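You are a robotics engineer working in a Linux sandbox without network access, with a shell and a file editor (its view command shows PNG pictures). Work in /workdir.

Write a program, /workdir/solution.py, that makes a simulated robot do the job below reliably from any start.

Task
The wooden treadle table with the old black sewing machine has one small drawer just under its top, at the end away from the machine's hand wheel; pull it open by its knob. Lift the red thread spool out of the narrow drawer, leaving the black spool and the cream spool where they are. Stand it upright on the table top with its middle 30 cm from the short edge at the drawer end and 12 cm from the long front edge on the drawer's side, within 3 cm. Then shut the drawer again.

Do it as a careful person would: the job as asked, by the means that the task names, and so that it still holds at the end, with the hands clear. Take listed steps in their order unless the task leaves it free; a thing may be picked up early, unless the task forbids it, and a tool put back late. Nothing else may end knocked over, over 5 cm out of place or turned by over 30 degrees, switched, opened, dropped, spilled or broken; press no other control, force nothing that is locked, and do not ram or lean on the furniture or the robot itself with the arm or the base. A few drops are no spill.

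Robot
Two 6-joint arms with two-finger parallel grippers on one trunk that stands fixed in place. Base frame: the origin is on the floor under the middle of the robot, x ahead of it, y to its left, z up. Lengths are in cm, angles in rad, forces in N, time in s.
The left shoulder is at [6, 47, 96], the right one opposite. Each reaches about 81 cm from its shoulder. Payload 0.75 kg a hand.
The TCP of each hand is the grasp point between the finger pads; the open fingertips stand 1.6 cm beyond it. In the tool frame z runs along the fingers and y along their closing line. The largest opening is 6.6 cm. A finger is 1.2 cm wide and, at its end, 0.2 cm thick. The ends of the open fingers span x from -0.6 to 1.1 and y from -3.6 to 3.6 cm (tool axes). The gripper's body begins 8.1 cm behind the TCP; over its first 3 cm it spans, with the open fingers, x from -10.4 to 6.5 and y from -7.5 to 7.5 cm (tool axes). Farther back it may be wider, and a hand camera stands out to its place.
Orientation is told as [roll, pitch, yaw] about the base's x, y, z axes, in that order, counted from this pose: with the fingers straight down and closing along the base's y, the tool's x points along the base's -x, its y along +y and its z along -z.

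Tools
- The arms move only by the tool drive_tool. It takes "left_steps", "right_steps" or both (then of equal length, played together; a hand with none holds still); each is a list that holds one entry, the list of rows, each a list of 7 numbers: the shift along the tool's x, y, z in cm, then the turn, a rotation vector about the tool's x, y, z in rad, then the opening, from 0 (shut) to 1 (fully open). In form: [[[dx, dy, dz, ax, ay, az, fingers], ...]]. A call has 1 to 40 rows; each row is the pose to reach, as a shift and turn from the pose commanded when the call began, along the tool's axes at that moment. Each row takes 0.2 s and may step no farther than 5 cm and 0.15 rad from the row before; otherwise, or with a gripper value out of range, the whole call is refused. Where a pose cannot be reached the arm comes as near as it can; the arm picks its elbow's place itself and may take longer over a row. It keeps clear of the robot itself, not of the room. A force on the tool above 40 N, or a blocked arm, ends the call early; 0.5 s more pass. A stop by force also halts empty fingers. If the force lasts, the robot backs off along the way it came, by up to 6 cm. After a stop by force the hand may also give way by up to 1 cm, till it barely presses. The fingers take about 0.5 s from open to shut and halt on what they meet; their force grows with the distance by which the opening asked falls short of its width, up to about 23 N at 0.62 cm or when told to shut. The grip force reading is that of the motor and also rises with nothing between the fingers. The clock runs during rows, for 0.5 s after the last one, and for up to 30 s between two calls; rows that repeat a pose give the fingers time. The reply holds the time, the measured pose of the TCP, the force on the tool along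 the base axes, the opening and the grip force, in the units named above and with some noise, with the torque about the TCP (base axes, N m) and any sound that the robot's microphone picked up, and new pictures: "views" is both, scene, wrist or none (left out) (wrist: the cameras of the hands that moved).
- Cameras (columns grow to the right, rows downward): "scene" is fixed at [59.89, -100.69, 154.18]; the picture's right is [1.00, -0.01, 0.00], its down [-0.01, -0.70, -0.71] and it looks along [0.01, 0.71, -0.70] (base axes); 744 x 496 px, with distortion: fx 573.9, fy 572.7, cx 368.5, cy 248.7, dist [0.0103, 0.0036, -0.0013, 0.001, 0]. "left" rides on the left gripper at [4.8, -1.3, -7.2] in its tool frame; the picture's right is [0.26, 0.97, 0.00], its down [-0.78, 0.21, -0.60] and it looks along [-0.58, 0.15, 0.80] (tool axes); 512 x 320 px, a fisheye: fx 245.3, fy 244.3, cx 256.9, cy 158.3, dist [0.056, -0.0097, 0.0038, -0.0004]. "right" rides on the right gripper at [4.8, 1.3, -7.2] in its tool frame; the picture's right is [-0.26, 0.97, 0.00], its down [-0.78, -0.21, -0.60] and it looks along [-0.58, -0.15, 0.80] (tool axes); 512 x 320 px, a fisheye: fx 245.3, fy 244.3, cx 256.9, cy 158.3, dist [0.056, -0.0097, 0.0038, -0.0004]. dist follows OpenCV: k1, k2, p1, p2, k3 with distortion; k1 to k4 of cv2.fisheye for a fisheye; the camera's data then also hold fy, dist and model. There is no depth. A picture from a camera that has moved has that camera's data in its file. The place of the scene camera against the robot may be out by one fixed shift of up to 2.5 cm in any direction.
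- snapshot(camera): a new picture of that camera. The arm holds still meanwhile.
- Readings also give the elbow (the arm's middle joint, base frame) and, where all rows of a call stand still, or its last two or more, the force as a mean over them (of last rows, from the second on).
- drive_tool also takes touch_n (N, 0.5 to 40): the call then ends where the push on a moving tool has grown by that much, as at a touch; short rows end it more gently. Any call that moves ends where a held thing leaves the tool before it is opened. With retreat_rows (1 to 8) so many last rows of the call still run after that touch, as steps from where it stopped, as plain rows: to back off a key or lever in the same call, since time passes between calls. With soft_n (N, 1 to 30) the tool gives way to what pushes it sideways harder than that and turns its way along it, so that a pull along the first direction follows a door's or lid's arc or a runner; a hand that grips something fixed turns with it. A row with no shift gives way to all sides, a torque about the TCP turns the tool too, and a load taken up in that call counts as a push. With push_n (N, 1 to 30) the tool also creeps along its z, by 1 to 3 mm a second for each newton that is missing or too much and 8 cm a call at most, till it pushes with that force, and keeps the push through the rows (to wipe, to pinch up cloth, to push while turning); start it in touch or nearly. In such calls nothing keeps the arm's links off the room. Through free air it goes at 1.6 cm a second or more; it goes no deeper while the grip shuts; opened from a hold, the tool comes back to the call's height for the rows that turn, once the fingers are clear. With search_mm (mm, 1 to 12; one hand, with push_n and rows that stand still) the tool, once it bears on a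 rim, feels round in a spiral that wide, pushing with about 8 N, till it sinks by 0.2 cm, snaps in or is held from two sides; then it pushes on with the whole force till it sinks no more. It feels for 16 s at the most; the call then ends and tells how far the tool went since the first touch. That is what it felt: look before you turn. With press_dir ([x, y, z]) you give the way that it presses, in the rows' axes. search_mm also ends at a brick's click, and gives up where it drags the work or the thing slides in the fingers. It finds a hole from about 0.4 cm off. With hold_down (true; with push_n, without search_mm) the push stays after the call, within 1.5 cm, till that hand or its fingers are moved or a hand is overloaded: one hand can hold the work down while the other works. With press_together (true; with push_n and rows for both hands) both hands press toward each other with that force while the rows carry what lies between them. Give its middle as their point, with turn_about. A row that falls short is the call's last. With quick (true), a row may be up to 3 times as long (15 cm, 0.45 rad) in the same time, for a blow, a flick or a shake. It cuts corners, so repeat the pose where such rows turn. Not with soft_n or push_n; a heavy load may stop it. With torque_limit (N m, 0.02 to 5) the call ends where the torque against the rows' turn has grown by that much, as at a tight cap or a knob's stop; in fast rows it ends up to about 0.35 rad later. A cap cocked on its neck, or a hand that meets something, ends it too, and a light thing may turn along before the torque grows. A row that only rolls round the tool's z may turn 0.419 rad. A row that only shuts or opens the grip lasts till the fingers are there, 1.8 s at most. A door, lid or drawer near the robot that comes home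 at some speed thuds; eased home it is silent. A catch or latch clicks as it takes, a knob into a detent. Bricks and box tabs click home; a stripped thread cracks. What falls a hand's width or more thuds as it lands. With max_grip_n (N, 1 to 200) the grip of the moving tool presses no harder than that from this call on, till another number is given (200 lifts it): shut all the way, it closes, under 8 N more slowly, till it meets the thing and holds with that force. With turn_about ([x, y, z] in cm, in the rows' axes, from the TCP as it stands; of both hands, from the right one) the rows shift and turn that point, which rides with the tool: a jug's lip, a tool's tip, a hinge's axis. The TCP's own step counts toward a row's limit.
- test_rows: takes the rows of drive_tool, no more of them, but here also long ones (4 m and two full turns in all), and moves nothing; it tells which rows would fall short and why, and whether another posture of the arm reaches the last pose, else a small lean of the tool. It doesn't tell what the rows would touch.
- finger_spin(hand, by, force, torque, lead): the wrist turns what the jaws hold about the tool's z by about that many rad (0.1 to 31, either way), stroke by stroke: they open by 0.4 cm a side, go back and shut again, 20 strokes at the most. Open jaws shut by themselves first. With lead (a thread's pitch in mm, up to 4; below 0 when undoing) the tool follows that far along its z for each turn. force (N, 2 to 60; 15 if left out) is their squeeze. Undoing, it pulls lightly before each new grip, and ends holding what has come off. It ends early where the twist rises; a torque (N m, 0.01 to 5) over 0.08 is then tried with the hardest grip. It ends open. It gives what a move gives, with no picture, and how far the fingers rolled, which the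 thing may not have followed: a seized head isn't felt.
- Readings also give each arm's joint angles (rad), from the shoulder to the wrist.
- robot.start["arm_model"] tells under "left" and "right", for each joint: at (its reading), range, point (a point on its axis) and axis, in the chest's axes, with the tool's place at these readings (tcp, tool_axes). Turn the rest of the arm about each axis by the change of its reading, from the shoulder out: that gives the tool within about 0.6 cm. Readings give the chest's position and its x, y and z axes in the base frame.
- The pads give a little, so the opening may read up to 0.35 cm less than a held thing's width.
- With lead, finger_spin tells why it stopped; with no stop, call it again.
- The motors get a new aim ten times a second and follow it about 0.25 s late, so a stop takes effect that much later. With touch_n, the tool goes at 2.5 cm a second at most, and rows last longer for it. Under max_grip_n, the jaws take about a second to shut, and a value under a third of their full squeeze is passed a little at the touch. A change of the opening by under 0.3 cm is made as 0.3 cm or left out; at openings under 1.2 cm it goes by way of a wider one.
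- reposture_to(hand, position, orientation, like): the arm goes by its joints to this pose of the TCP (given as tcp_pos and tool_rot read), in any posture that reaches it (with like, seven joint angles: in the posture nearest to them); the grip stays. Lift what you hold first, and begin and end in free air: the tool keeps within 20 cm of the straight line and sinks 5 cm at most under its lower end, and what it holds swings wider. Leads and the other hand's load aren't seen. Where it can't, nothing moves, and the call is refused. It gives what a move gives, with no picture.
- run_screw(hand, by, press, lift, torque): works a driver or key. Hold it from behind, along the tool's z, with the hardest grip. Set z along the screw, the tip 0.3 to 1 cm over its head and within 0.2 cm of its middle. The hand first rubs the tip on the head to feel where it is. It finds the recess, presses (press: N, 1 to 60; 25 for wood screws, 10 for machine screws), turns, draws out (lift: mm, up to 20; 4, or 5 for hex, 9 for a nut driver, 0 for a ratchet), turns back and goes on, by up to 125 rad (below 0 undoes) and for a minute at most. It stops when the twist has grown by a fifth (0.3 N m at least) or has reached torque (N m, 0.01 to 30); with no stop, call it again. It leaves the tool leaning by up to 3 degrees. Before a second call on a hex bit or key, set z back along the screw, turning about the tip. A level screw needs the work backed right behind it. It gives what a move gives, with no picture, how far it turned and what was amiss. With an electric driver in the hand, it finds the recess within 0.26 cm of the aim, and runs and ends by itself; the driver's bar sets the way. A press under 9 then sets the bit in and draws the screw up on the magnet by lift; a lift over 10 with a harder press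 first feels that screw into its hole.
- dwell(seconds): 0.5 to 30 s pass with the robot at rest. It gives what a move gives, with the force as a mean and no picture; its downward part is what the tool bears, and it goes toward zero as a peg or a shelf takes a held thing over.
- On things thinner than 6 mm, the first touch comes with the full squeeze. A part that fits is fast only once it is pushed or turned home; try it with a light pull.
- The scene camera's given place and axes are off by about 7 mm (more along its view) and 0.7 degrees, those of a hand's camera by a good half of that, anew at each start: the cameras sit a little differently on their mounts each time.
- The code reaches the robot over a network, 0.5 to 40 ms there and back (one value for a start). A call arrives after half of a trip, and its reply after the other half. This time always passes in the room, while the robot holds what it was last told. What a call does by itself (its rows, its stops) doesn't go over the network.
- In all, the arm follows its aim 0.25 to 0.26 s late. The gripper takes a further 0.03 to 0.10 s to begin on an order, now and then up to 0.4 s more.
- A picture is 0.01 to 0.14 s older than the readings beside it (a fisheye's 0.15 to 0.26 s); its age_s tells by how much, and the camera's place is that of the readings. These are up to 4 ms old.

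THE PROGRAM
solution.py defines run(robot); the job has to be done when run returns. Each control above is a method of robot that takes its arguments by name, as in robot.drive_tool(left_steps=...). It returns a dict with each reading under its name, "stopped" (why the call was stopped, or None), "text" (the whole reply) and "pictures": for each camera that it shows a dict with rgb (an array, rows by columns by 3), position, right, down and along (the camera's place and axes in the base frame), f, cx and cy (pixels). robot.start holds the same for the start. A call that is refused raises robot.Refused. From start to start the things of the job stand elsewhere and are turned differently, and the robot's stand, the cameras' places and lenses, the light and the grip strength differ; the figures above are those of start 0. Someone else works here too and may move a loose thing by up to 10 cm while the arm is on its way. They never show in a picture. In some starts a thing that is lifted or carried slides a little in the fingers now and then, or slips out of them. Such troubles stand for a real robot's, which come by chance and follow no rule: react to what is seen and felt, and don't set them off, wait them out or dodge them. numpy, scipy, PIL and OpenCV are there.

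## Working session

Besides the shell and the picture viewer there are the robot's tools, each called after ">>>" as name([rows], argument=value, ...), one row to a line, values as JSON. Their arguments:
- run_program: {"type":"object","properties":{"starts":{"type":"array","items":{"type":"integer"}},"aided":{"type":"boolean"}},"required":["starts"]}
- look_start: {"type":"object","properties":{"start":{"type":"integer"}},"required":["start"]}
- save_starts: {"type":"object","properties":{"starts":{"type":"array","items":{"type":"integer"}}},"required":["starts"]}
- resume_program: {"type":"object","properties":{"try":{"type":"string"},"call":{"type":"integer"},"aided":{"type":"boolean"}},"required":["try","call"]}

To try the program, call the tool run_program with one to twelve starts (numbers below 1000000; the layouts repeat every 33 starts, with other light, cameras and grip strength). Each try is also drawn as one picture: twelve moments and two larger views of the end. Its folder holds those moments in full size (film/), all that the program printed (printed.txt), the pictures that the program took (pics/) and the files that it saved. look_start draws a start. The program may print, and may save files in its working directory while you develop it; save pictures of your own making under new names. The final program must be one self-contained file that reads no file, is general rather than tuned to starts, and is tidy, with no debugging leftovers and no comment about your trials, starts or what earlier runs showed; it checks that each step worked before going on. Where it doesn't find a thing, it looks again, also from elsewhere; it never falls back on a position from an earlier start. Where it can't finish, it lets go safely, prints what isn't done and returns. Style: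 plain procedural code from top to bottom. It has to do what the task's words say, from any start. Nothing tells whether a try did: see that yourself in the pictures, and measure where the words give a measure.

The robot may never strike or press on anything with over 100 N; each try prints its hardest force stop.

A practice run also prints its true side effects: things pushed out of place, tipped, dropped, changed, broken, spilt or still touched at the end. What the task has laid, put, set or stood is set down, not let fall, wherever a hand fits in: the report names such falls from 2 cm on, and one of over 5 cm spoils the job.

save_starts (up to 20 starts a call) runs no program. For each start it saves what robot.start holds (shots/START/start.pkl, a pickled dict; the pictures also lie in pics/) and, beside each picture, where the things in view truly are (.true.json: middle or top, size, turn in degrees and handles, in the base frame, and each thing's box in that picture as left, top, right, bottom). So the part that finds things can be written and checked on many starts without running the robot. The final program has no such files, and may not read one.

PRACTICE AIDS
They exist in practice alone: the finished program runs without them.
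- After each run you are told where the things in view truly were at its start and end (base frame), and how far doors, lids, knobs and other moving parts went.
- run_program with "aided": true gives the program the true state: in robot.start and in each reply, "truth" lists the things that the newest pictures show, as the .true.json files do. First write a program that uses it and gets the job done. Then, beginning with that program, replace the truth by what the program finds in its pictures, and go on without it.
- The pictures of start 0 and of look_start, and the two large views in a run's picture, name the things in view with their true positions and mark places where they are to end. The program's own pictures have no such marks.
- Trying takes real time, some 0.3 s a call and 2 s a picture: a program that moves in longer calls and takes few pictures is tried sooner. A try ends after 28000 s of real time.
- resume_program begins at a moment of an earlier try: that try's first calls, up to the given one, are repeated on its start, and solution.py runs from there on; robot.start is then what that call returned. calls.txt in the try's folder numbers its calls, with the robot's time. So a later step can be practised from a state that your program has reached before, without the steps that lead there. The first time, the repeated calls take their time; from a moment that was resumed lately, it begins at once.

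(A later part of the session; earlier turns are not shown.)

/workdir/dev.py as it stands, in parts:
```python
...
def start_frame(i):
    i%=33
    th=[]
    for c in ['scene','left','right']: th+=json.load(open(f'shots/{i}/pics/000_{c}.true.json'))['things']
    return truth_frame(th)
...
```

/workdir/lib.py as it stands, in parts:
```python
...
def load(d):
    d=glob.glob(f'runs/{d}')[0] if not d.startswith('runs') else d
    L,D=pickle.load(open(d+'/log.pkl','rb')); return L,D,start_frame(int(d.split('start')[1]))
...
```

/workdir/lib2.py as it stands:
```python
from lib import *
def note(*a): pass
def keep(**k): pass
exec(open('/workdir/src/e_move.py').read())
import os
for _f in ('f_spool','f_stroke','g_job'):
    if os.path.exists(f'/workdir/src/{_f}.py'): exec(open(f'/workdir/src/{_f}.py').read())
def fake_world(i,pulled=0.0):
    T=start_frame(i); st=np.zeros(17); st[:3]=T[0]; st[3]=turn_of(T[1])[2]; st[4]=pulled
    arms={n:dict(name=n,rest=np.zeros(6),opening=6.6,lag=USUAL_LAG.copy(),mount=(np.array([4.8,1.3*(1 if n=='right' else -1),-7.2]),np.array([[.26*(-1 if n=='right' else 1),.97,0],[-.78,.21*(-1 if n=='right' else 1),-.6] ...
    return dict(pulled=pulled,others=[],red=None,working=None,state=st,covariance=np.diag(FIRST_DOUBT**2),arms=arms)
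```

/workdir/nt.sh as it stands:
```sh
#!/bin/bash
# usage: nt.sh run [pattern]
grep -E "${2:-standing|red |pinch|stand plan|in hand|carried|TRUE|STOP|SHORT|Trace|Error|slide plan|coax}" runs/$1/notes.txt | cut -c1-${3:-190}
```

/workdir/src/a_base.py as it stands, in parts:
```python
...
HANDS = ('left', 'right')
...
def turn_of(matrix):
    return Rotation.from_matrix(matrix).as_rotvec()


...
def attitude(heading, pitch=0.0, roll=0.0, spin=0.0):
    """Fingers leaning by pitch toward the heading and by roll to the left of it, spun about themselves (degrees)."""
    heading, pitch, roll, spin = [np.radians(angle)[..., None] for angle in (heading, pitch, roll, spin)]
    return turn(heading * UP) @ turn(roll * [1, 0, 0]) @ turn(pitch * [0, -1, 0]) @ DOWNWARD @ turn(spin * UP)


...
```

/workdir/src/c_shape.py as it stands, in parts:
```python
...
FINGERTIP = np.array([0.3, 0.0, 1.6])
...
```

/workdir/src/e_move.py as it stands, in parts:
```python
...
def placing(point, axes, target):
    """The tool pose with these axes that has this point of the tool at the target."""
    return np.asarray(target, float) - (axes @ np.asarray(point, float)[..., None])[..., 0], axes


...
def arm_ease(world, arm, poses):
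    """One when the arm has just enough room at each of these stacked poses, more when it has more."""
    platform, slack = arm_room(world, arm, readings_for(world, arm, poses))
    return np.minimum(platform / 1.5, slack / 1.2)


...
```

```bash
cd /workdir && for r in 0 8 6 28 19; do echo == $r; ./nt.sh 029_start$r "standing|pinched|TRUE (pressed|dragged|at grip|set)|STOP|SHORT|Trace|Error|coax choice|slid .*[a-z]{4}|feel .*[a-z]{4}|stranger" 150; done
```

```text
== 0
[49] standing [-6.21, -14.33, 66.59, -0.9] [1.03, -9.02, 60.11, 25.95] [6.11, -14.27, 6.98, -3.73]
[49] coax choice right 0.34 4.24 [0.23, 56.75, 90.0, 0.9, 0.05, 25.68, 2.11, 8.0]
[65] TRUE pressed [1.13, -8.96, -6.7, 3.0, -151.0] tip [5.71, -9.0, -1.45] low [3.76, -9.02, -4.46]
[67] TRUE dragged [-2.64, -9.08, -6.8, 0.0, -151.0] tip [1.72, -9.22, -1.4] low [-0.21, -9.23, -4.41]
[69] TRUE dragged [-6.63, -9.22, -6.8, 0.0, -151.0] tip [-2.3, -9.36, -1.4] low [-4.24, -9.36, -4.41]
[79] standing [-7.18, -9.39, 73.11, 19.07] [-6.21, -14.3, 66.43, -0.3] [6.06, -14.28, 8.13, -3.07]
[96] TRUE at grip [-7.14, -9.46, -6.8, 0.0, -152.0] tip [-6.96, -8.8, -6.73] low [-3.38, -8.73, -6.73]
[97] pinched 3.02
[106] TRUE set [12.03, -30.17, 2.5, 1.0, 131.0] tip [12.55, -29.89, 2.79] low [13.37, -33.38, 2.78]
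[142]   slid 10.92 10.49 2.15 [1.4, 1.9, 0.1] stopped in row 3 (right hand): the force on the tool passed 
== 8
[51] standing [2.38, -10.2, 67.07, 47.48] [-17.37, -10.12, 47.67, 0.07] [-5.59, -10.12, 42.64, -2.55]
[51] coax choice left 0.16 7.15 [5.0, 62.0, -90.0, 0.86, 0.05, 19.38, 19.75, 8.0]
[69] TRUE pressed [-5.54, -10.19, -6.8, 0.0, -135.0] tip [6.8, -9.86, -1.22] low [5.14, -10.03, -4.39]
[71] TRUE dragged [-1.02, -11.84, -6.8, 0.0, -115.0] tip [3.13, -11.33, -1.26] low [1.47, -11.5, -4.43]
[73] TRUE dragged [-4.65, -13.53, -6.8, 0.0, -115.0] tip [-0.52, -13.03, -1.14] low [-2.17, -13.19, -4.31]
[83] standing [-5.72, -13.62, 80.02, 22.25] [-17.29, -10.12, 44.06, -0.51] [-5.57, -10.12, 41.64, -2.24]
[106] TRUE at grip [-5.81, -13.63, -6.8, 0.0, -115.0] tip [-5.81, -13.4, -6.3] low [-2.23, -13.45, -6.3]
[107] pinched 3.07
[119] TRUE set [12.32, -29.56, 2.5, 0.0, -121.0] tip [12.25, -29.65, 2.83] low [8.7, -29.21, 2.82]
== 6
[52] standing [-17.25, -8.52, 51.87, 12.07] [-11.27, -12.46, 41.7, 0.3] [0.73, -12.48, 48.36, -4.35]
[52] coax choice right 0.83 2.09 [96.13, 27.41, 5.8, 1.26, 0.54, 1.31, 0.8, 90.0, 0.0]
[62] TRUE pressed [-17.41, -8.7, -6.8, 0.0, 52.0] tip [-19.26, -8.3, -5.81] low [-15.68, -8.29, -5.96]
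[64] TRUE dragged [-17.42, -9.34, -6.8, 0.0, 30.0] tip [-19.34, -9.53, -5.71] low [-15.77, -9.54, -5.86]
[66] TRUE dragged [-17.44, -9.97, -6.8, 0.0, 5.0] tip [-19.41, -10.89, -5.66] low [-15.83, -10.89, -5.81]
[75] standing [-17.41, -9.96, 50.81, 10.61] [-11.31, -12.33, 39.91, -0.0] [0.75, -12.42, 47.85, -4.5]
[75] coax choice right 1.02 0.99 [-84.33, -12.63, 7.14, 1.27, 1.57, 1.09, 0.8, 90.0, 0.0]
[85] TRUE pressed [-17.19, -10.16, -6.3, 6.0, 5.0] tip [-19.24, -8.81, -5.37] low [-15.66, -8.9, -5.44]
[87] TRUE dragged [-17.37, -10.95, -6.4, 1.0, -15.0] tip [-19.12, -10.04, -5.44] low [-15.54, -10.17, -5.51]
[89] TRUE dragged [-17.41, -11.36, -6.4, 1.0, -30.0] tip [-19.18, -10.89, -5.32] low [-15.61, -11.03, -5.4]
[98] standing [-17.3, -11.45, 51.98, 10.81] [-11.25, -12.39, 39.23, 0.3] [0.75, -12.45, 47.74, -4.5]
[122] TRUE at grip [-17.23, -11.43, -6.8, 0.0, -23.0] tip [-17.34, -11.39, -6.08] low [-17.33, -7.81, -6.09]
[123] pinched 2.98
[133] TRUE set [5.07, -10.39, 2.5, 0.0, 54.0] tip [5.14, -10.11, 2.96] low [1.64, -9.35, 2.93]
[159] TRUE at grip [5.07, -10.39, 2.5, 0.0, 54.0] tip [6.02, -9.43, 1.88] low [8.54, -11.98, 1.88]
[160] pinched 2.95
[170] TRUE set [11.52, -30.4, 2.5, 1.0, 47.0] tip [12.4, -29.37, 1.83] low [14.67, -32.14, 1.83]
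== 28
[66] standing [-3.16, -14.2, 58.16, -3.49] [-15.22, -14.23, 43.73, -0.9] [2.92, -13.12, 35.88, 27.63]
[66] coax choice right 0.16 9.25 [-2.33, 62.0, 90.0, 0.41, 0.05, 14.05, -20.97, 8.0]
[84] TRUE pressed [2.88, -13.21, -6.7, 3.0, 43.0] tip [6.79, -13.34, -1.07] low [5.14, -13.25, -4.24]
[86] TRUE dragged [-0.6, -11.95, -6.8, 0.0, 43.0] tip [3.11, -12.0, -1.13] low [1.47, -11.95, -4.31]
[88] TRUE dragged [-4.13, -10.24, -6.8, 0.0, 42.0] tip [-0.43, -10.37, -1.09] low [-2.07, -10.3, -4.27]
[98] standing [-7.04, -9.8, 73.82, 22.21] [-3.15, -14.26, 64.07, -3.3] [-15.23, -14.2, 45.19, -0.9]
[111] TRUE at grip [-6.97, -9.84, -6.8, 0.0, 42.0] tip [-7.35, -9.32, -6.4] low [-3.81, -8.84, -6.43]
[112] pinched 2.98
[126]   feel [11.93, -29.68, 4.12] [0.19, -0.06, 0.52] [-20.6, -12.3, -0.8] stopped in row 3 (right hand): the force
[127] TRUE set [12.04, -29.85, 2.7, 1.0, -43.0] tip [12.55, -29.62, 3.08] low [13.34, -33.11, 3.02]
[169]   slid 10.68 10.11 2.14 [-4.3, -4.9, 1.9] stopped in row 4 (right hand): the force on the tool passed 
== 19
[48] standing [-2.82, -8.43, 89.5, 35.74] [-9.01, -13.27, 47.22, -0.3] [3.25, -13.27, 18.83, -4.05]
[48] coax choice right 0.52 1.81 [16.0, 55.39, 90.0, 0.9, 0.6, 4.06, 25.23, 2.02]
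[60] TRUE pressed [-2.62, -8.44, -6.7, 4.0, 67.0] tip [1.68, -6.96, -1.41] low [-0.25, -7.53, -4.37]
[62] TRUE dragged [-3.15, -9.0, -6.8, 0.0, 68.0] tip [1.02, -7.61, -1.34] low [-0.89, -8.17, -4.31]
[64] TRUE dragged [-3.96, -9.77, -6.8, 0.0, 67.0] tip [0.22, -8.36, -1.33] low [-1.69, -8.9, -4.31]
[74] standing [-5.13, -10.3, 77.85, 28.45] [-9.02, -13.27, 50.54, -0.15] [3.14, -13.3, 23.9, -4.05]
[87] TRUE at grip [-5.02, -10.34, -6.8, 0.0, 67.0] tip [-4.91, -9.9, -6.03] low [-7.86, -7.86, -6.06]
[88] pinched 3.04
[98] TRUE set [12.18, -30.33, 2.5, 0.0, 24.0] tip [12.35, -30.21, 3.23] low [11.53, -26.73, 3.19]
```

```bash
cd /workdir && python3 - <<'EOF'
import pickle
L,D=pickle.load(open('runs/029_start30/log.pkl','rb'))
for n in (89,90): print(n,len(L[n][1]['left_steps'][0]),L[n][2]['stopped'],L[n][2]['left_gripper_width'],[ (k,v) for k,v in L[n][2].items() if 'sound' in k or 'heard' in k], L[n][2]['left_tcp_pos'])
EOF
cat > s6.py <<'EOF'
from lib2 import *
for i in (0,6,4,9,11,2,18,20):
    w=fake_world(i,22.5); T=start_frame(i); print(i,np.round(T[0][:2]),round(np.degrees(turn_of(T[1])[2])))
    H=np.arange(0,360,20.)
    for spot in ((8,-14),(8,-22),(12,-30)):
        e=[]
        for n in HANDS:
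            E=[arm_ease(w,w['arms'][n],placing(FINGERTIP,attitude(H,p),np.tile([*spot,z],(len(H),1)))) for p,z in ((45,1.2),(-45,3.6),(-45,1.2),(45,3.6))]
            e.append(np.maximum(np.minimum(E[0],E[1]),np.roll(np.minimum(E[2],E[3]),9)))
        print('  ',spot,' '.join('%4.1f'%x for x in np.max(e,0)))
print('            ',' '.join('%4d'%x for x in H))
EOF
python3 s6.py
```

```text
89 3 None 3.04 [] [39.05, 5.38, 69.9]
90 15 stopped in row 10 (left hand): the held thing left the tool; the commanded pose is now the measured one 0.0 [] [39.05, 5.39, 76.93]
0 [42. 12.] 20
   (8, -14) -3.5 -2.4 -2.8 -3.9 -4.4 -3.3 -2.7 -3.9 -4.5 -3.6 -2.4 -2.8 -3.9 -4.4 -3.4 -2.7 -3.9 -4.5
   (8, -22) -4.9 -4.0 -4.8 -4.2 -3.4 -2.2 -2.4 -3.5 -4.3 -4.9 -4.0 -4.8 -4.3 -3.4 -2.2 -2.4 -3.5 -4.3
   (12, -30) -5.4 -5.4 -5.1 -4.4 -3.4 -2.2 -3.3 -4.3 -5.0 -5.4 -5.4 -5.1 -4.4 -3.4 -2.2 -3.3 -4.3 -5.0
6 [42. 17.] 20
   (8, -14) -2.9 -1.8 -1.8 -2.9 -3.8 -4.3 -3.4 -4.3 -3.8 -2.9 -1.8 -1.8 -2.9 -3.8 -4.3 -3.4 -4.3 -3.8
   (8, -22) -4.5 -3.3 -3.7 -4.8 -4.3 -3.2 -3.0 -4.1 -5.0 -4.5 -3.3 -3.7 -4.8 -4.3 -3.2 -3.0 -4.1 -5.0
   (12, -30) -6.0 -5.5 -5.8 -5.2 -4.3 -3.1 -3.8 -4.8 -5.6 -6.1 -5.5 -5.9 -5.2 -4.3 -3.1 -3.7 -4.8 -5.6
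4 [52. 14.] -25
   (8, -14) -3.0 -4.0 -4.1 -3.0 -3.1 -4.2 -3.9 -2.8 -1.8 -3.0 -4.0 -4.1 -3.0 -3.1 -4.2 -3.9 -2.9 -1.8
   (8, -22) -1.4 -2.3 -2.9 -3.2 -3.1 -2.7 -1.9 -1.1 -1.6 -1.6 -2.3 -2.9 -3.2 -3.1 -2.7 -1.9 -1.6 -1.1
   (12, -30) -1.1 -1.3 -1.8 -1.9 -1.7 -1.1 -1.1  2.0  0.8 -1.6 -1.6 -1.8 -1.9 -1.7 -1.6 -1.6  1.4  1.4
9 [52. 14.] -25
   (8, -14) -3.0 -4.0 -4.1 -3.0 -3.1 -4.2 -3.9 -2.8 -1.8 -3.0 -4.0 -4.1 -3.0 -3.1 -4.2 -3.9 -2.9 -1.8
   (8, -22) -1.4 -2.3 -2.9 -3.2 -3.1 -2.7 -1.9 -1.1 -1.6 -1.6 -2.3 -2.9 -3.2 -3.1 -2.7 -1.9 -1.6 -1.1
   (12, -30) -1.1 -1.3 -1.8 -1.9 -1.7 -1.1 -1.1  2.0  0.8 -1.6 -1.6 -1.8 -1.9 -1.7 -1.6 -1.6  1.4  1.4
11 [52.  7.] -25
   (8, -14) -2.1 -3.0 -3.6 -3.9 -3.8 -3.3 -2.5 -1.4 -1.6 -2.1 -3.0 -3.6 -3.9 -3.8 -3.3 -2.5 -1.6 -1.6
   (8, -22) -1.1 -1.4 -1.9 -2.1 -1.9 -1.4 -1.1  1.2  0.5 -1.6 -1.6 -2.0 -2.1 -2.0 -1.6 -1.6  0.6  1.1
   (12, -30) -0.5 -1.1 -1.1 -1.1 -1.1 -1.0  2.2  3.9  1.9 -1.1 -1.6 -1.6 -1.6 -1.6 -1.6  1.6  3.7  2.5
2 [59. 21.] -25
   (8, -14) -5.4 -5.4 -4.6 -3.6 -2.7 -3.9 -4.9 -5.3 -4.2 -5.5 -5.4 -4.6 -3.6 -2.7 -3.9 -4.9 -5.3 -4.2
   (8, -22) -3.8 -4.7 -4.9 -3.7 -3.6 -4.8 -4.4 -3.3 -2.6 -3.8 -4.7 -4.9 -3.8 -3.6 -4.8 -4.4 -3.4 -2.6
   (12, -30) -2.8 -3.6 -4.2 -4.4 -4.2 -3.6 -2.8 -1.7 -1.7 -2.8 -3.6 -4.2 -4.4 -4.2 -3.6 -2.8 -1.7 -1.7
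18 [52. 21.] -25
   (8, -14) -4.0 -3.9 -3.1 -2.0 -1.6 -2.8 -3.7 -4.3 -3.1 -4.0 -3.9 -3.1 -2.1 -1.7 -2.8 -3.7 -4.3 -3.1
   (8, -22) -2.3 -3.3 -3.5 -2.3 -2.7 -3.8 -3.3 -2.3 -1.6 -2.3 -3.3 -3.5 -2.3 -2.7 -3.8 -3.3 -2.4 -1.6
   (12, -30) -1.2 -2.1 -2.7 -2.9 -2.8 -2.4 -1.6 -1.1 -1.6 -1.6 -2.1 -2.7 -3.0 -2.9 -2.4 -1.6 -1.6 -1.1
20 [ 59. -35.] -25
   (8, -14) -2.2 -2.4 -2.2 -1.7 -1.1  0.4 -0.1 -1.6 -1.7 -2.2 -2.4 -2.2 -1.7 -1.6 -0.2  0.5 -1.1 -1.6
   (8, -22) -1.7 -1.8 -1.5 -1.1 -0.2  2.8  0.1 -1.6 -1.6 -1.8 -1.8 -1.6 -1.6 -0.8  2.4  0.7 -1.1 -1.3
   (12, -30) -2.5 -2.4 -1.9 -1.1 -1.1 -0.2 -1.6 -1.7 -2.3 -2.5 -2.4 -1.9 -1.6 -1.6  0.4 -1.1 -1.7 -2.3
                0   20   40   60   80  100  120  140  160  180  200  220  240  260  280  300  320  340
```

```bash
cd /workdir && cat > s6.py <<'EOF'
from lib2 import *
H=np.arange(-100,101,15.)
for i in (0,6,4,11,2,18,20):
    w=fake_world(i,22.5); T=start_frame(i); print(i,np.round(T[0][:2]),round(np.degrees(turn_of(T[1])[2])))
    for spot in ((5,-14),(8,-22),(12,-30)):
        e=[]
        for n in HANDS:
            E=[arm_ease(w,w['arms'][n],placing(FINGERTIP,attitude(H+d,p),np.tile([*spot,z],(len(H),1)))) for d,p,z in ((0,45,1.2),(180,-45,3.6))]
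            E2=np.array([arm_ease(w,w['arms'][n],placing(FINGERTIP,attitude(H+d,p),np.tile([*spot,z],(len(H),1)))) for d,p,z in ((0,45,3.6),(180,-45,1.2))])
            e.append((E[0],np.minimum(E[0],E[1])))
        print('  ',spot,' '.join('%4.1f'%x for x in np.max(e,0)[0]),' | ',' '.join('%4.1f'%x for x in np.max(e,0)[1]))
print('            ',' '.join('%4d'%x for x in H))
EOF
python3 s6.py
```

```text
0 [42. 12.] 20
   (5, -14)  3.1  1.6 -0.3  0.5  2.5  2.5  2.8  1.9 -0.0  0.3  2.3  2.6  0.8 -1.6  |   3.1  1.6 -0.3  0.5  2.5  2.5  2.8  1.9 -0.0  0.3  2.3  2.6  0.8 -1.6
   (8, -22) -1.6 -0.7  0.2 -0.1  0.1  2.2  3.0  0.8 -0.4  1.2  3.3  1.9 -0.6 -1.6  |  -1.6 -0.7  0.1 -0.1  0.1  2.2  3.0  0.8 -0.4  1.2  3.3  1.9 -0.6 -1.6
   (12, -30) -2.6 -2.1 -1.6 -1.6  0.1  2.1  2.1  0.3  0.6  2.5  1.8 -0.5 -1.6 -1.7  |  -2.6 -2.1 -1.6 -1.6  0.1  2.1  2.1  0.3  0.6  2.5  1.8 -0.5 -1.6 -1.7
6 [42. 17.] 20
   (5, -14)  3.8  1.7 -0.4 -0.4  1.7  3.9  2.9  2.0  1.2  0.9  2.2  0.9 -1.6 -1.6  |   3.8  1.7 -0.4 -0.4  1.7  3.9  2.9  2.0  1.2  0.9  2.2  0.9 -1.6 -1.6
   (8, -22)  0.1  1.7  1.3  1.4  1.5 -0.2  1.8  1.9  0.5  1.4  2.1  0.4 -1.6 -1.6  |   0.1  1.7  1.3  1.4  1.5 -0.2  1.8  1.9  0.1  1.4  2.1  0.4 -1.6 -1.6
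   (12, -30) -1.9 -1.6 -1.6 -1.6 -1.6 -0.0  1.7  1.4  1.1  2.0  0.6 -1.6 -1.6 -2.2  |  -1.9 -1.6 -1.6 -1.6 -1.6 -0.0  1.7  1.4  1.1  2.0  0.6 -1.6 -1.6 -2.2
4 [52. 14.] -25
   (5, -14) -1.6 -1.4  1.6  3.1  1.5 -0.3  0.6  2.7  2.3  3.3  1.7 -0.3  0.1  2.2  |  -1.6 -1.4  1.6  3.1  1.5 -0.3  0.6  2.7  2.3  3.3  1.7 -0.3  0.1  2.2
   (8, -22) -2.1 -1.6 -1.6  0.2  1.4  1.5  1.8  3.6  4.7  2.7  0.7 -0.7  0.6  2.5  |  -2.1 -1.6 -1.6  0.2  1.4 -0.1  1.8  3.6  4.7  2.7  0.7 -1.0  0.6  2.5
   (12, -30) -1.7 -1.6 -1.6 -1.6  1.4  3.2  4.7  4.8  3.5  1.8  0.6  0.5  1.7  3.4  |  -1.8 -1.6 -1.6 -1.6  1.4  3.2  4.7  4.8  3.5  1.8  0.3  0.2  1.7  3.4
11 [52.  7.] -25
   (5, -14) -2.0 -1.6 -1.6  0.6  1.7  1.3  1.7  2.9  4.3  2.8  0.8 -1.0  0.5  2.5  |  -2.0 -1.6 -1.6  0.6  1.7 -0.4  1.7  2.9  4.3  2.8  0.8 -1.2  0.5  2.5
   (8, -22) -2.0 -1.6 -1.6 -1.6  0.6  2.7  4.2  4.9  3.7  2.0  0.6  0.3  1.5  3.2  |  -2.0 -1.7 -1.6 -1.6  0.6  2.7  4.2  4.9  3.7  2.0  0.4  0.0  1.4  3.2
   (12, -30) -1.6 -1.6  0.3  2.2  3.7  4.1  4.2  4.1  2.8  1.6 -0.5  1.5  2.6  4.0  |  -1.6 -1.6  0.3  2.2  3.7  4.1  4.2  4.1  2.8  1.4 -0.5  1.2  2.6  4.0
2 [59. 21.] -25
   (5, -14) -1.6 -1.6  0.0  2.2  2.8  0.7 -0.2  1.5  2.9  1.4 -1.6 -0.4 -0.5 -1.6  |  -1.6 -1.6  0.0  2.2  2.8  0.7 -0.2  1.5  2.9  1.4 -1.6 -0.4 -0.5 -1.6
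   (8, -22) -2.5 -1.6 -1.6 -0.4  1.3  1.5  1.7  1.1  0.3  2.1  1.7  0.3  1.3  2.3  |  -2.5 -1.6 -1.6 -0.4  1.3  1.0  1.7  1.1  0.3  2.1  1.7 -0.1  1.3  2.3
   (12, -30) -3.8 -2.8 -2.0 -1.6 -1.6 -1.6 -0.2  2.2  3.7  2.1  0.0 -0.6  1.4  3.6  |  -3.8 -2.8 -2.0 -1.6 -1.6 -1.6 -0.2  2.2  3.7  2.1  0.0 -0.6  1.4  3.6
18 [52. 21.] -25
   (5, -14) -1.6  1.6  3.4  3.8  1.7 -0.4 -0.4  1.6  3.7  3.4  1.7  1.4  1.0  2.1  |  -1.6  1.6  3.4  3.8  1.7 -0.4 -0.4  1.6  3.7  3.4  1.7  1.4  0.9  2.1
   (8, -22) -1.6 -1.6  1.5  2.9  1.4 -0.2  0.9  3.0  2.6  3.7  1.5 -0.5 -0.0  2.1  |  -1.6 -1.6  1.5  2.9  1.4 -0.2  0.9  3.0  2.6  3.7  1.5 -0.5 -0.0  2.1
   (12, -30) -2.5 -1.6 -1.6 -1.4  0.4  0.7  2.5  4.1  4.4  2.4  0.6 -0.5  0.8  2.7  |  -2.5 -1.6 -1.6 -1.4  0.4  0.2  2.5  4.1  4.4  2.4  0.6 -0.8  0.8  2.7
20 [ 59. -35.] -25
   (5, -14) -1.6  0.8  2.7  4.2  4.6  4.5  2.8  1.3 -0.3  1.1  2.5  4.1  4.6  4.5  |  -1.6  0.8  2.7  4.2  4.6  4.5  2.8  1.2 -0.3  0.9  2.5  4.1  4.6  4.5
   (8, -22) -0.8  1.8  3.5  4.7  4.7  3.4  1.8  0.6  0.6  1.9  3.5  4.7  4.7  3.4  |  -0.8  1.8  3.5  4.7  4.7  3.4  1.7  0.3  0.4  1.8  3.5  4.7  4.7  3.4
   (12, -30) -1.6  1.5  3.3  4.7  4.2  2.3  0.6 -0.1  1.0  2.8  4.7  4.4  2.9  0.8  |  -1.6  1.5  3.3  4.7  4.2  2.3  0.5 -0.4  1.0  2.8  4.7  4.4  2.9  0.8
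             -100  -85  -70  -55  -40  -25  -10    5   20   35   50   65   80   95
```

```bash
cd /workdir; cat full.sh mk.sh; wc -l src/*.py; cat src/a_base.py src/b_arm.py src/c_shape.py
```

```text
./mk.sh src/f_spool.py src/f_stroke.py src/g_job.py
#!/bin/bash
cat src/a_base.py src/b_arm.py src/c_shape.py src/d_see.py src/d_spools.py src/e_move.py "$@" src/z_dev.py > solution.py
python3 -m pyflakes solution.py 2>/dev/null || python3 -c "import ast;ast.parse(open('solution.py').read())"
  107 src/a_base.py
  116 src/b_arm.py
  127 src/c_shape.py
  228 src/d_see.py
  116 src/d_spools.py
  369 src/e_move.py
  312 src/f_spool.py
  156 src/f_stroke.py
   75 src/g_job.py
   37 src/z_dev.py
 1643 total
"""Take the red spool out of the treadle table's drawer, stand it on the top and shut the drawer.

Lengths are in cm. The table's frame has its origin at the top's front corner at the drawer end,
u runs into the table, v along the front edge (away from the table) and w up.
A pose is a pair (position, rotation matrix).
"""
from contextlib import suppress
from functools import partial

import cv2
import numpy as np
from scipy.ndimage import grey_dilation, map_coordinates
from scipy.spatial.transform import Rotation

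HANDS = ('left', 'right')
UP = np.array([0.0, 0.0, 1.0])
DOWNWARD = np.diag([-1.0, 1.0, -1.0])

# The table, its drawer (when shut) and a spool.
TABLE_HEIGHT, TABLE_DEPTH, TABLE_LENGTH, TOP_THICKNESS = 76.0, 44.0, 76.0, 2.0
VENEER_INSET = 0.69
DRAWER_V, DRAWER_TRAVEL = -11.38, 22.5
KNOB, KNOB_RADIUS = np.array([-0.2, DRAWER_V, -7.45]), 1.1
PANEL = np.array([[1.86, DRAWER_V - 5.72, -10.35], [2.8, DRAWER_V + 5.72, -2.3]])
WALL_OUTER, WALL_INNER, WALL_TOP, WALL_BOTTOM, DRAWER_FLOOR = 5.07, 4.57, -4.03, -9.82, -9.3
DRAWER_FRONT, DRAWER_BACK = 3.44, 31.0
SPOOL_RADIUS, THREAD_RADIUS, SPOOL_HEIGHT = 1.6, 1.4, 5.0
STANDING_LEVEL = DRAWER_FLOOR + SPOOL_HEIGHT / 2
GOAL = np.array([12.0, -30.0])


# ---------------------------------------------------------------- poses and cameras

def unit(v):
    v = np.asarray(v, float)
    return v / (np.linalg.norm(v, axis=-1, keepdims=True) + 1e-12)


def turn(vector):
    return Rotation.from_rotvec(vector).as_matrix()


def turn_of(matrix):
    return Rotation.from_matrix(matrix).as_rotvec()


def chain(a, b):
    return a[0] + a[1] @ b[0], a[1] @ b[1]


def inverse(a):
    return -a[1].T @ a[0], a[1].T


def nudge(pose, x):
    return pose[0] + x[:3], turn(x[3:6]) @ pose[1]


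def carry(pose, points):
    return pose[0] + np.asarray(points, float) @ pose[1].T


def attitude(heading, pitch=0.0, roll=0.0, spin=0.0):
    """Fingers leaning by pitch toward the heading and by roll to the left of it, spun about themselves (degrees)."""
    heading, pitch, roll, spin = [np.radians(angle)[..., None] for angle in (heading, pitch, roll, spin)]
    return turn(heading * UP) @ turn(roll * [1, 0, 0]) @ turn(pitch * [0, -1, 0]) @ DOWNWARD @ turn(spin * UP)


def camera_pose(pic):
    axes = np.array([pic['right'], pic['down'], pic['along']], float).T
    return np.array(pic['position'], float), Rotation.from_matrix(axes).as_matrix()


def pixels(pic, eye, points):
    """Where points show in a picture taken from the pose eye."""
    c = (np.asarray(points, float) - eye[0]) @ eye[1]
    k = pic['dist']
    if pic['model'] == 'fisheye':
        r = np.hypot(c[..., 0], c[..., 1]) + 1e-9
        t = np.minimum(np.arctan2(r, c[..., 2]), 1.6)
        s = t * (1 + t**2 * (k[0] + t**2 * (k[1] + t**2 * (k[2] + t**2 * k[3])))) / r
        x, y = c[..., 0] * s, c[..., 1] * s
    else:
        depth = np.maximum(c[..., 2], 1e-3)
        a, b = c[..., 0] / depth, c[..., 1] / depth
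        q = np.minimum(a * a + b * b, 2.0)
        s = 1 + q * (k[0] + q * (k[1] + q * k[4]))
        x = a * s + 2 * k[2] * a * b + k[3] * (q + 2 * a * a)
        y = b * s + 2 * k[3] * a * b + k[2] * (q + 2 * b * b)
    return np.stack([pic['cx'] + pic['f'] * x, pic['cy'] + pic['fy'] * y], -1)


def in_picture(pic, uv, border=3):
    height, width = pic['rgb'].shape[:2]
    return ((uv > border) & (uv < [width - 1 - border, height - 1 - border])).all(-1)


def sample(image, uv):
    grid = uv.reshape(uv.shape[0], -1, 2).astype(np.float32)
    values = cv2.remap(image, grid[..., 0], grid[..., 1], cv2.INTER_LINEAR, borderMode=cv2.BORDER_REPLICATE)
    return values.reshape(uv.shape[:-1] + image.shape[2:])


def ramp(value, low, high):
    return np.clip((value - low) / (high - low), 0, 1)


# ---------------------------------------------------------------- the arms

SHOULDER = {'left': np.array([6.0, 47.0, 96.0]), 'right': np.array([6.0, -47.0, 96.0])}
UPPER_ARM, ELBOW_BEND, FOREARM, HAND_LENGTH = 30.585, 0.196, 30.0, 20.0
JOINT_SIGNS = {'left': np.array([-1, 1, 1, -1, 1, -1]), 'right': np.ones(6)}
LINK_TO_TOOL = np.array([[0.0, 0, 1], [0, 1, 0], [-1, 0, 0]])
FULL_OPENING = 6.6
# How far each joint trails its command when it falls (first row) and rises, in rad.
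USUAL_LAG = np.array([[-0.003, -0.027, -0.009, -0.003, -0.004, -0.003],
                      [0.003, 0.008, 0.007, 0.003, 0.004, 0.003]])


class Unfinished(Exception):
    """A step of the job that could not be done."""


def forward(name, joints):
    """The tool's pose in the base frame for joint angles (or rows of them)."""
    joints = np.asarray(joints)
    upper = joints[..., 1] + ELBOW_BEND - np.pi / 2
    lower = upper + joints[..., 2] - ELBOW_BEND
    upper_arm = Rotation.from_euler('ZY', np.stack([joints[..., 0], upper], -1)).as_matrix()
    forearm = Rotation.from_euler('ZY', np.stack([joints[..., 0], lower], -1)).as_matrix()
    axes = forearm @ Rotation.from_euler('XYX', joints[..., 3:]).as_matrix() @ LINK_TO_TOOL
    return SHOULDER[name] + UPPER_ARM * upper_arm[..., 0] + FOREARM * forearm[..., 0] + HAND_LENGTH * axes[..., 2], axes


def joints_for(name, pose):
    """Joint angles for a tool pose (or rows of them) in the base frame, and the reach to spare."""
    wrist = pose[0] - HAND_LENGTH * pose[1][..., 2] - SHOULDER[name]
    span = np.linalg.norm(wrist, axis=-1)
    reach = np.clip(span, 5, UPPER_ARM + FOREARM - 0.3)
    bearing, dip = np.arctan2(wrist[..., 1], wrist[..., 0]), -np.arcsin(wrist[..., 2] / span)
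    upper = dip - np.arccos((UPPER_ARM**2 + reach**2 - FOREARM**2) / (2 * UPPER_ARM * reach))
    lower = dip + np.arccos((FOREARM**2 + reach**2 - UPPER_ARM**2) / (2 * FOREARM * reach))
    forearm = Rotation.from_euler('ZY', np.stack([bearing, lower], -1)).as_matrix()
    hand = Rotation.from_matrix(np.swapaxes(forearm, -1, -2) @ pose[1] @ LINK_TO_TOOL.T).as_euler('XYX')
    arm = np.stack([bearing, upper - ELBOW_BEND + np.pi / 2, lower - upper + ELBOW_BEND], -1)
    return np.concatenate([arm, hand], -1), UPPER_ARM + FOREARM - span


def take_readings(arm, reply):
    name = arm['name']
    axes = Rotation.from_euler('xyz', reply[name + '_tool_rot']).as_matrix() @ DOWNWARD
    arm['read'] = np.array(reply[name + '_tcp_pos'], float), axes
    arm['joints'] = np.delete(reply[name + '_joint angles'], 2) * JOINT_SIGNS[name]
    arm['width'] = reply[name + '_gripper_width']
    arm['force'] = np.array(reply[name + '_ft_force'], float)  # DEV


def anchor(robot, arm, reply):
    """Rows count from the commanded pose, so make that a known one: the pose read in this reply."""
    name = arm['name']
    take_readings(arm, reply)
    arm['command'], arm['lead'] = arm['read'], np.zeros(6)
    with suppress(robot.Refused):
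        take_readings(arm, robot.reposture_to(hand=name, position=reply[name + '_tcp_pos'],
                                              orientation=reply[name + '_tool_rot'],
                                              like=reply[name + '_joint angles']))


def difference(a, b):
    return np.r_[a[0] - b[0], turn_of(a[1] @ b[1].T)]


def between(a, b, step=3.0, swing=0.09):
    """Poses along the straight way from a to b, without a."""
    way = difference(b, a)
    count = int(max(1, np.ceil(np.linalg.norm(way[:3]) / step), np.ceil(np.linalg.norm(way[3:]) / swing)))
    return [nudge(a, way * (i + 1) / count) for i in range(count)]


def send(robot, arm, commands):
    """One call through these commanded poses. Returns why it ended short of them, or None."""
    rows = []
    for command in commands:
        shift, axes = chain(inverse(arm['command']), command)
        rows.append([*shift.tolist(), *turn_of(axes).tolist(), arm['opening'] / FULL_OPENING])
    reply = robot.drive_tool(**{arm['name'] + '_steps': [rows]})
    take_readings(arm, reply)
    arm['command'] = commands[-1]
    short = [text for key, text in reply.items() if 'out of reach' in key]
    if reply['stopped']:
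        arm['command'], arm['lead'] = arm['read'], np.zeros(6)
    elif short:
        note('SHORT', short)  # DEV
        anchor(robot, arm, reply)
    return reply['stopped'] or (short[0] if short else None)


def follow(robot, arm, path, learn=3.0):
    """Lead the joints' readings through these rows of angles, commanding each joint ahead by its lag.

    Returns why the move was stopped, or None. A miss of less than learn is put down to the lags and updates them.
    """
    joints, run_up, commands = arm['joints'], np.zeros(6), []
    for after in path:
        change, joints = after - joints, after
        run_up = np.where(change * run_up > 0, run_up + change, change)
        arm['lead'] = np.where(abs(run_up) > 0.001, np.where(run_up > 0, arm['lag'][1], arm['lag'][0]), arm['lead'])
        last = commands[-1] if commands else arm['command']
        commands += between(last, forward(arm['name'], joints + arm['lead']), 4.8, 0.14)
    commands.append(commands[-1])
    for first in range(0, len(commands), 40):
        stopped = send(robot, arm, commands[first:first + 40])
        if stopped:
            return stopped
    short = joints - arm['joints']
    if np.linalg.norm(forward(arm['name'], joints)[0] - arm['read'][0]) < learn and abs(short).max() < 0.05:
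        for j in np.flatnonzero(abs(run_up) > 0.001):
            side = int(run_up[j] > 0)
            arm['lag'][side, j] = np.clip(arm['lag'][side, j] + 0.8 * short[j],
                                          USUAL_LAG[side, j] - 0.03, USUAL_LAG[side, j] + 0.03)
    return None


# ---------------------------------------------------------------- shapes and room to move

# A finger's cross-sections: tool z, least and greatest x, and its inner and outer face from the pad.
FINGER_SECTIONS = np.array([[-8.1, -2.2, 2.2, 0.8, 2.8], [-6.2, -2.2, 2.2, 0.75, 2.8], [-5.5, -2.75, 2.65, 0.65, 2.85],
                            [-4.5, -2.6, 2.6, 0.55, 2.8], [-3.5, -2.2, 1.9, 0.45, 2.6], [1.6, -0.2, 0.8, 0.0, 0.28]])
FINGERTIP = np.array([0.3, 0.0, 1.6])
PLATFORM = np.array([[-25.0, -60.5, 78.0], [18.0, 60.5, 83.6]])
TOP = np.array([[0.05, -TABLE_LENGTH, -TOP_THICKNESS], [TABLE_DEPTH, 0.0, 0.0]])
MACHINE = np.array([[23.0, -68.0, 0.0], [41.0, -19.0, 28.0]])


def finger_points():
    points = []
    for z in np.r_[np.arange(1.6, -6, -0.45), -6.6, -7.3, -8.1]:
        low, high, inner, outer = [np.interp(z, FINGER_SECTIONS[:, 0], FINGER_SECTIONS[:, i]) for i in range(1, 5)]
        points += [(x, y, z) for x in np.linspace(low, high, 3 if z > -1.5 else 4) for y in (inner, outer)]
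    return np.array(points)


def box_edge_points(low, high, step=1.5):
    ticks = [np.linspace(a, b, int(np.ceil((b - a) / step)) + 1) for a, b in zip(low, high)]
    grid = np.stack(np.meshgrid(*ticks, indexing='ij'), -1).reshape(-1, 3)
    return grid[(np.isclose(grid, low) | np.isclose(grid, high)).sum(1) >= 2]


def body_points(side):
    return np.vstack([box_edge_points((-2.3, -7.55, -11.0), (2.3, 7.55, -8.1)),
                      box_edge_points((-10.6, -2.3, -13.5), (-4.5, 2.3, -9.2), 2.3),
                      box_edge_points((4.1, 1.5 * side - 1.1, -9.1), (6.5, 1.5 * side + 1.1, -6.6)),
                      box_edge_points((-2.6, -2.6, -22.0), (2.6, 2.6, -10.0), 2.6)])


FINGER = finger_points()
BODY = {'left': body_points(-1), 'right': body_points(1)}


def hand_points(name, opening):
    """Points on the hand's surface at this opening, or at each of several."""
    finger = FINGER + np.multiply.outer(opening, [[0, 0.5, 0]])
    body = np.broadcast_to(BODY[name], finger.shape[:-2] + BODY[name].shape)
    return np.concatenate([finger, finger * [1, -1, 1], body], -2)


def gap_from(*beyond):
    """Signed distance from how far a point is beyond each of a body's square faces."""
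    return np.sqrt(sum(np.maximum(b, 0)**2 for b in beyond)) + np.minimum(np.maximum.reduce(beyond), 0)


def box_gap(points, box):
    return gap_from(*[abs(points[..., i] - float(low + high) / 2) - float(high - low) / 2
                      for i, (low, high) in enumerate(box.T)])


def drawer_boxes(pulled, spread=0.0):
    """Panel, front wall, side walls and bottom; spread thickens the side walls outward."""
    v, outer = DRAWER_V, WALL_OUTER + spread
    boxes = np.array([PANEL,
                      [[PANEL[1, 0], v - WALL_OUTER, WALL_BOTTOM], [DRAWER_FRONT, v + WALL_OUTER, WALL_TOP]],
                      [[PANEL[1, 0], v + WALL_INNER, WALL_BOTTOM], [DRAWER_BACK, v + outer, WALL_TOP]],
                      [[PANEL[1, 0], v - outer, WALL_BOTTOM], [DRAWER_BACK, v - WALL_INNER, WALL_TOP]],
                      [[PANEL[1, 0], v - outer, WALL_BOTTOM - spread], [DRAWER_BACK, v + outer, DRAWER_FLOOR]]])
    return boxes - [pulled, 0, 0]


def level_way(heading):
    return attitude(heading) @ [-1.0, 0, 0]


def upright(axis):
    return abs(axis[2]) > 0.7


def half_height(axis):
    return SPOOL_HEIGHT / 2 if upright(axis) else SPOOL_RADIUS


def spool_gap(points, spool):
    """A spool is its middle and the direction of its axis."""
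    offset = [points[..., i] - float(spool[0][i]) for i in range(3)]
    along = sum(offset[i] * float(spool[1][i]) for i in range(3))
    side = np.sqrt(np.maximum(sum(part**2 for part in offset) - along**2, 0))
    return gap_from(side - SPOOL_RADIUS, abs(along) - SPOOL_HEIGHT / 2)


def spool_points(spool, radius=SPOOL_RADIUS, levels=(-2.5, -1.2, 0, 1.2, 2.5)):
    middle, axis = spool
    across = unit(np.cross(axis, (0.6, 0.7, 0.4)))
    ring = turn(np.linspace(0, 2 * np.pi, 12, endpoint=False)[:, None] * axis) @ across
    return np.vstack([middle + level * axis + radius * ring for level in levels])


def room_gap(world, points, lid=False):
    """Distance of each set of points from the furniture; with lid the drawer counts as full."""
    points, boxes = points.astype(np.float32), drawer_boxes(world['pulled'], 2.0)
    if lid:
        boxes[-1, :, 1], boxes[-1, 1, 2] = (DRAWER_V - WALL_OUTER, DRAWER_V + WALL_OUTER), WALL_TOP
    rounded = ((TOP + [[0.5], [-0.5]], 0.5), (np.array([KNOB, KNOB]) - [world['pulled'], 0, 0], KNOB_RADIUS))
    gaps = [box_gap(points, box).min(-1) - radius for box, radius in rounded]
    return np.min(gaps + [box_gap(points, box).min(-1) for box in (MACHINE, *boxes)], axis=0)


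def spools_gap(points, spools):
    points = points.astype(np.float32)
    return np.min([np.full(points.shape[:-2], 99.0)] + [spool_gap(points, spool).min(-1) for spool in spools], axis=0)


def spread_out(poses, points):
    """Points of the tool at each of these stacked poses."""
    return poses[0][:, None] + points @ np.swapaxes(poses[1], 1, 2)


def platform_gap(name, joints):
    """How far the hand and the forearm are from the robot's own platform."""
    poses = forward(name, joints)
    wrist = poses[0] - HAND_LENGTH * poses[1][..., 2]
    forearm = forward(name, joints * [1, 1, 1, 0, 0, 0])[1][..., 2]
    gaps = [box_gap(wrist - back * forearm, PLATFORM) - radius for back, radius in ((0, 3.0), (4, 3.2), (8, 4.2))]
    return np.min([box_gap(spread_out(poses, BODY[name]), PLATFORM).min(-1), *gaps], axis=0)


def joint_slack(joints):
    """How far joint angles are from their ends and from a stretched elbow or wrist, roughly in cm."""
    _, shoulder, elbow, twist, bend, spin = joints.T
    return np.min([15 * (1.2 - shoulder), 6 * (elbow - 0.4), 10 * (bend - 0.17), 10 * (2.17 - bend),
                   6 * (3.0 - abs(twist)), 6 * (3.0 - abs(spin))], axis=0)
```

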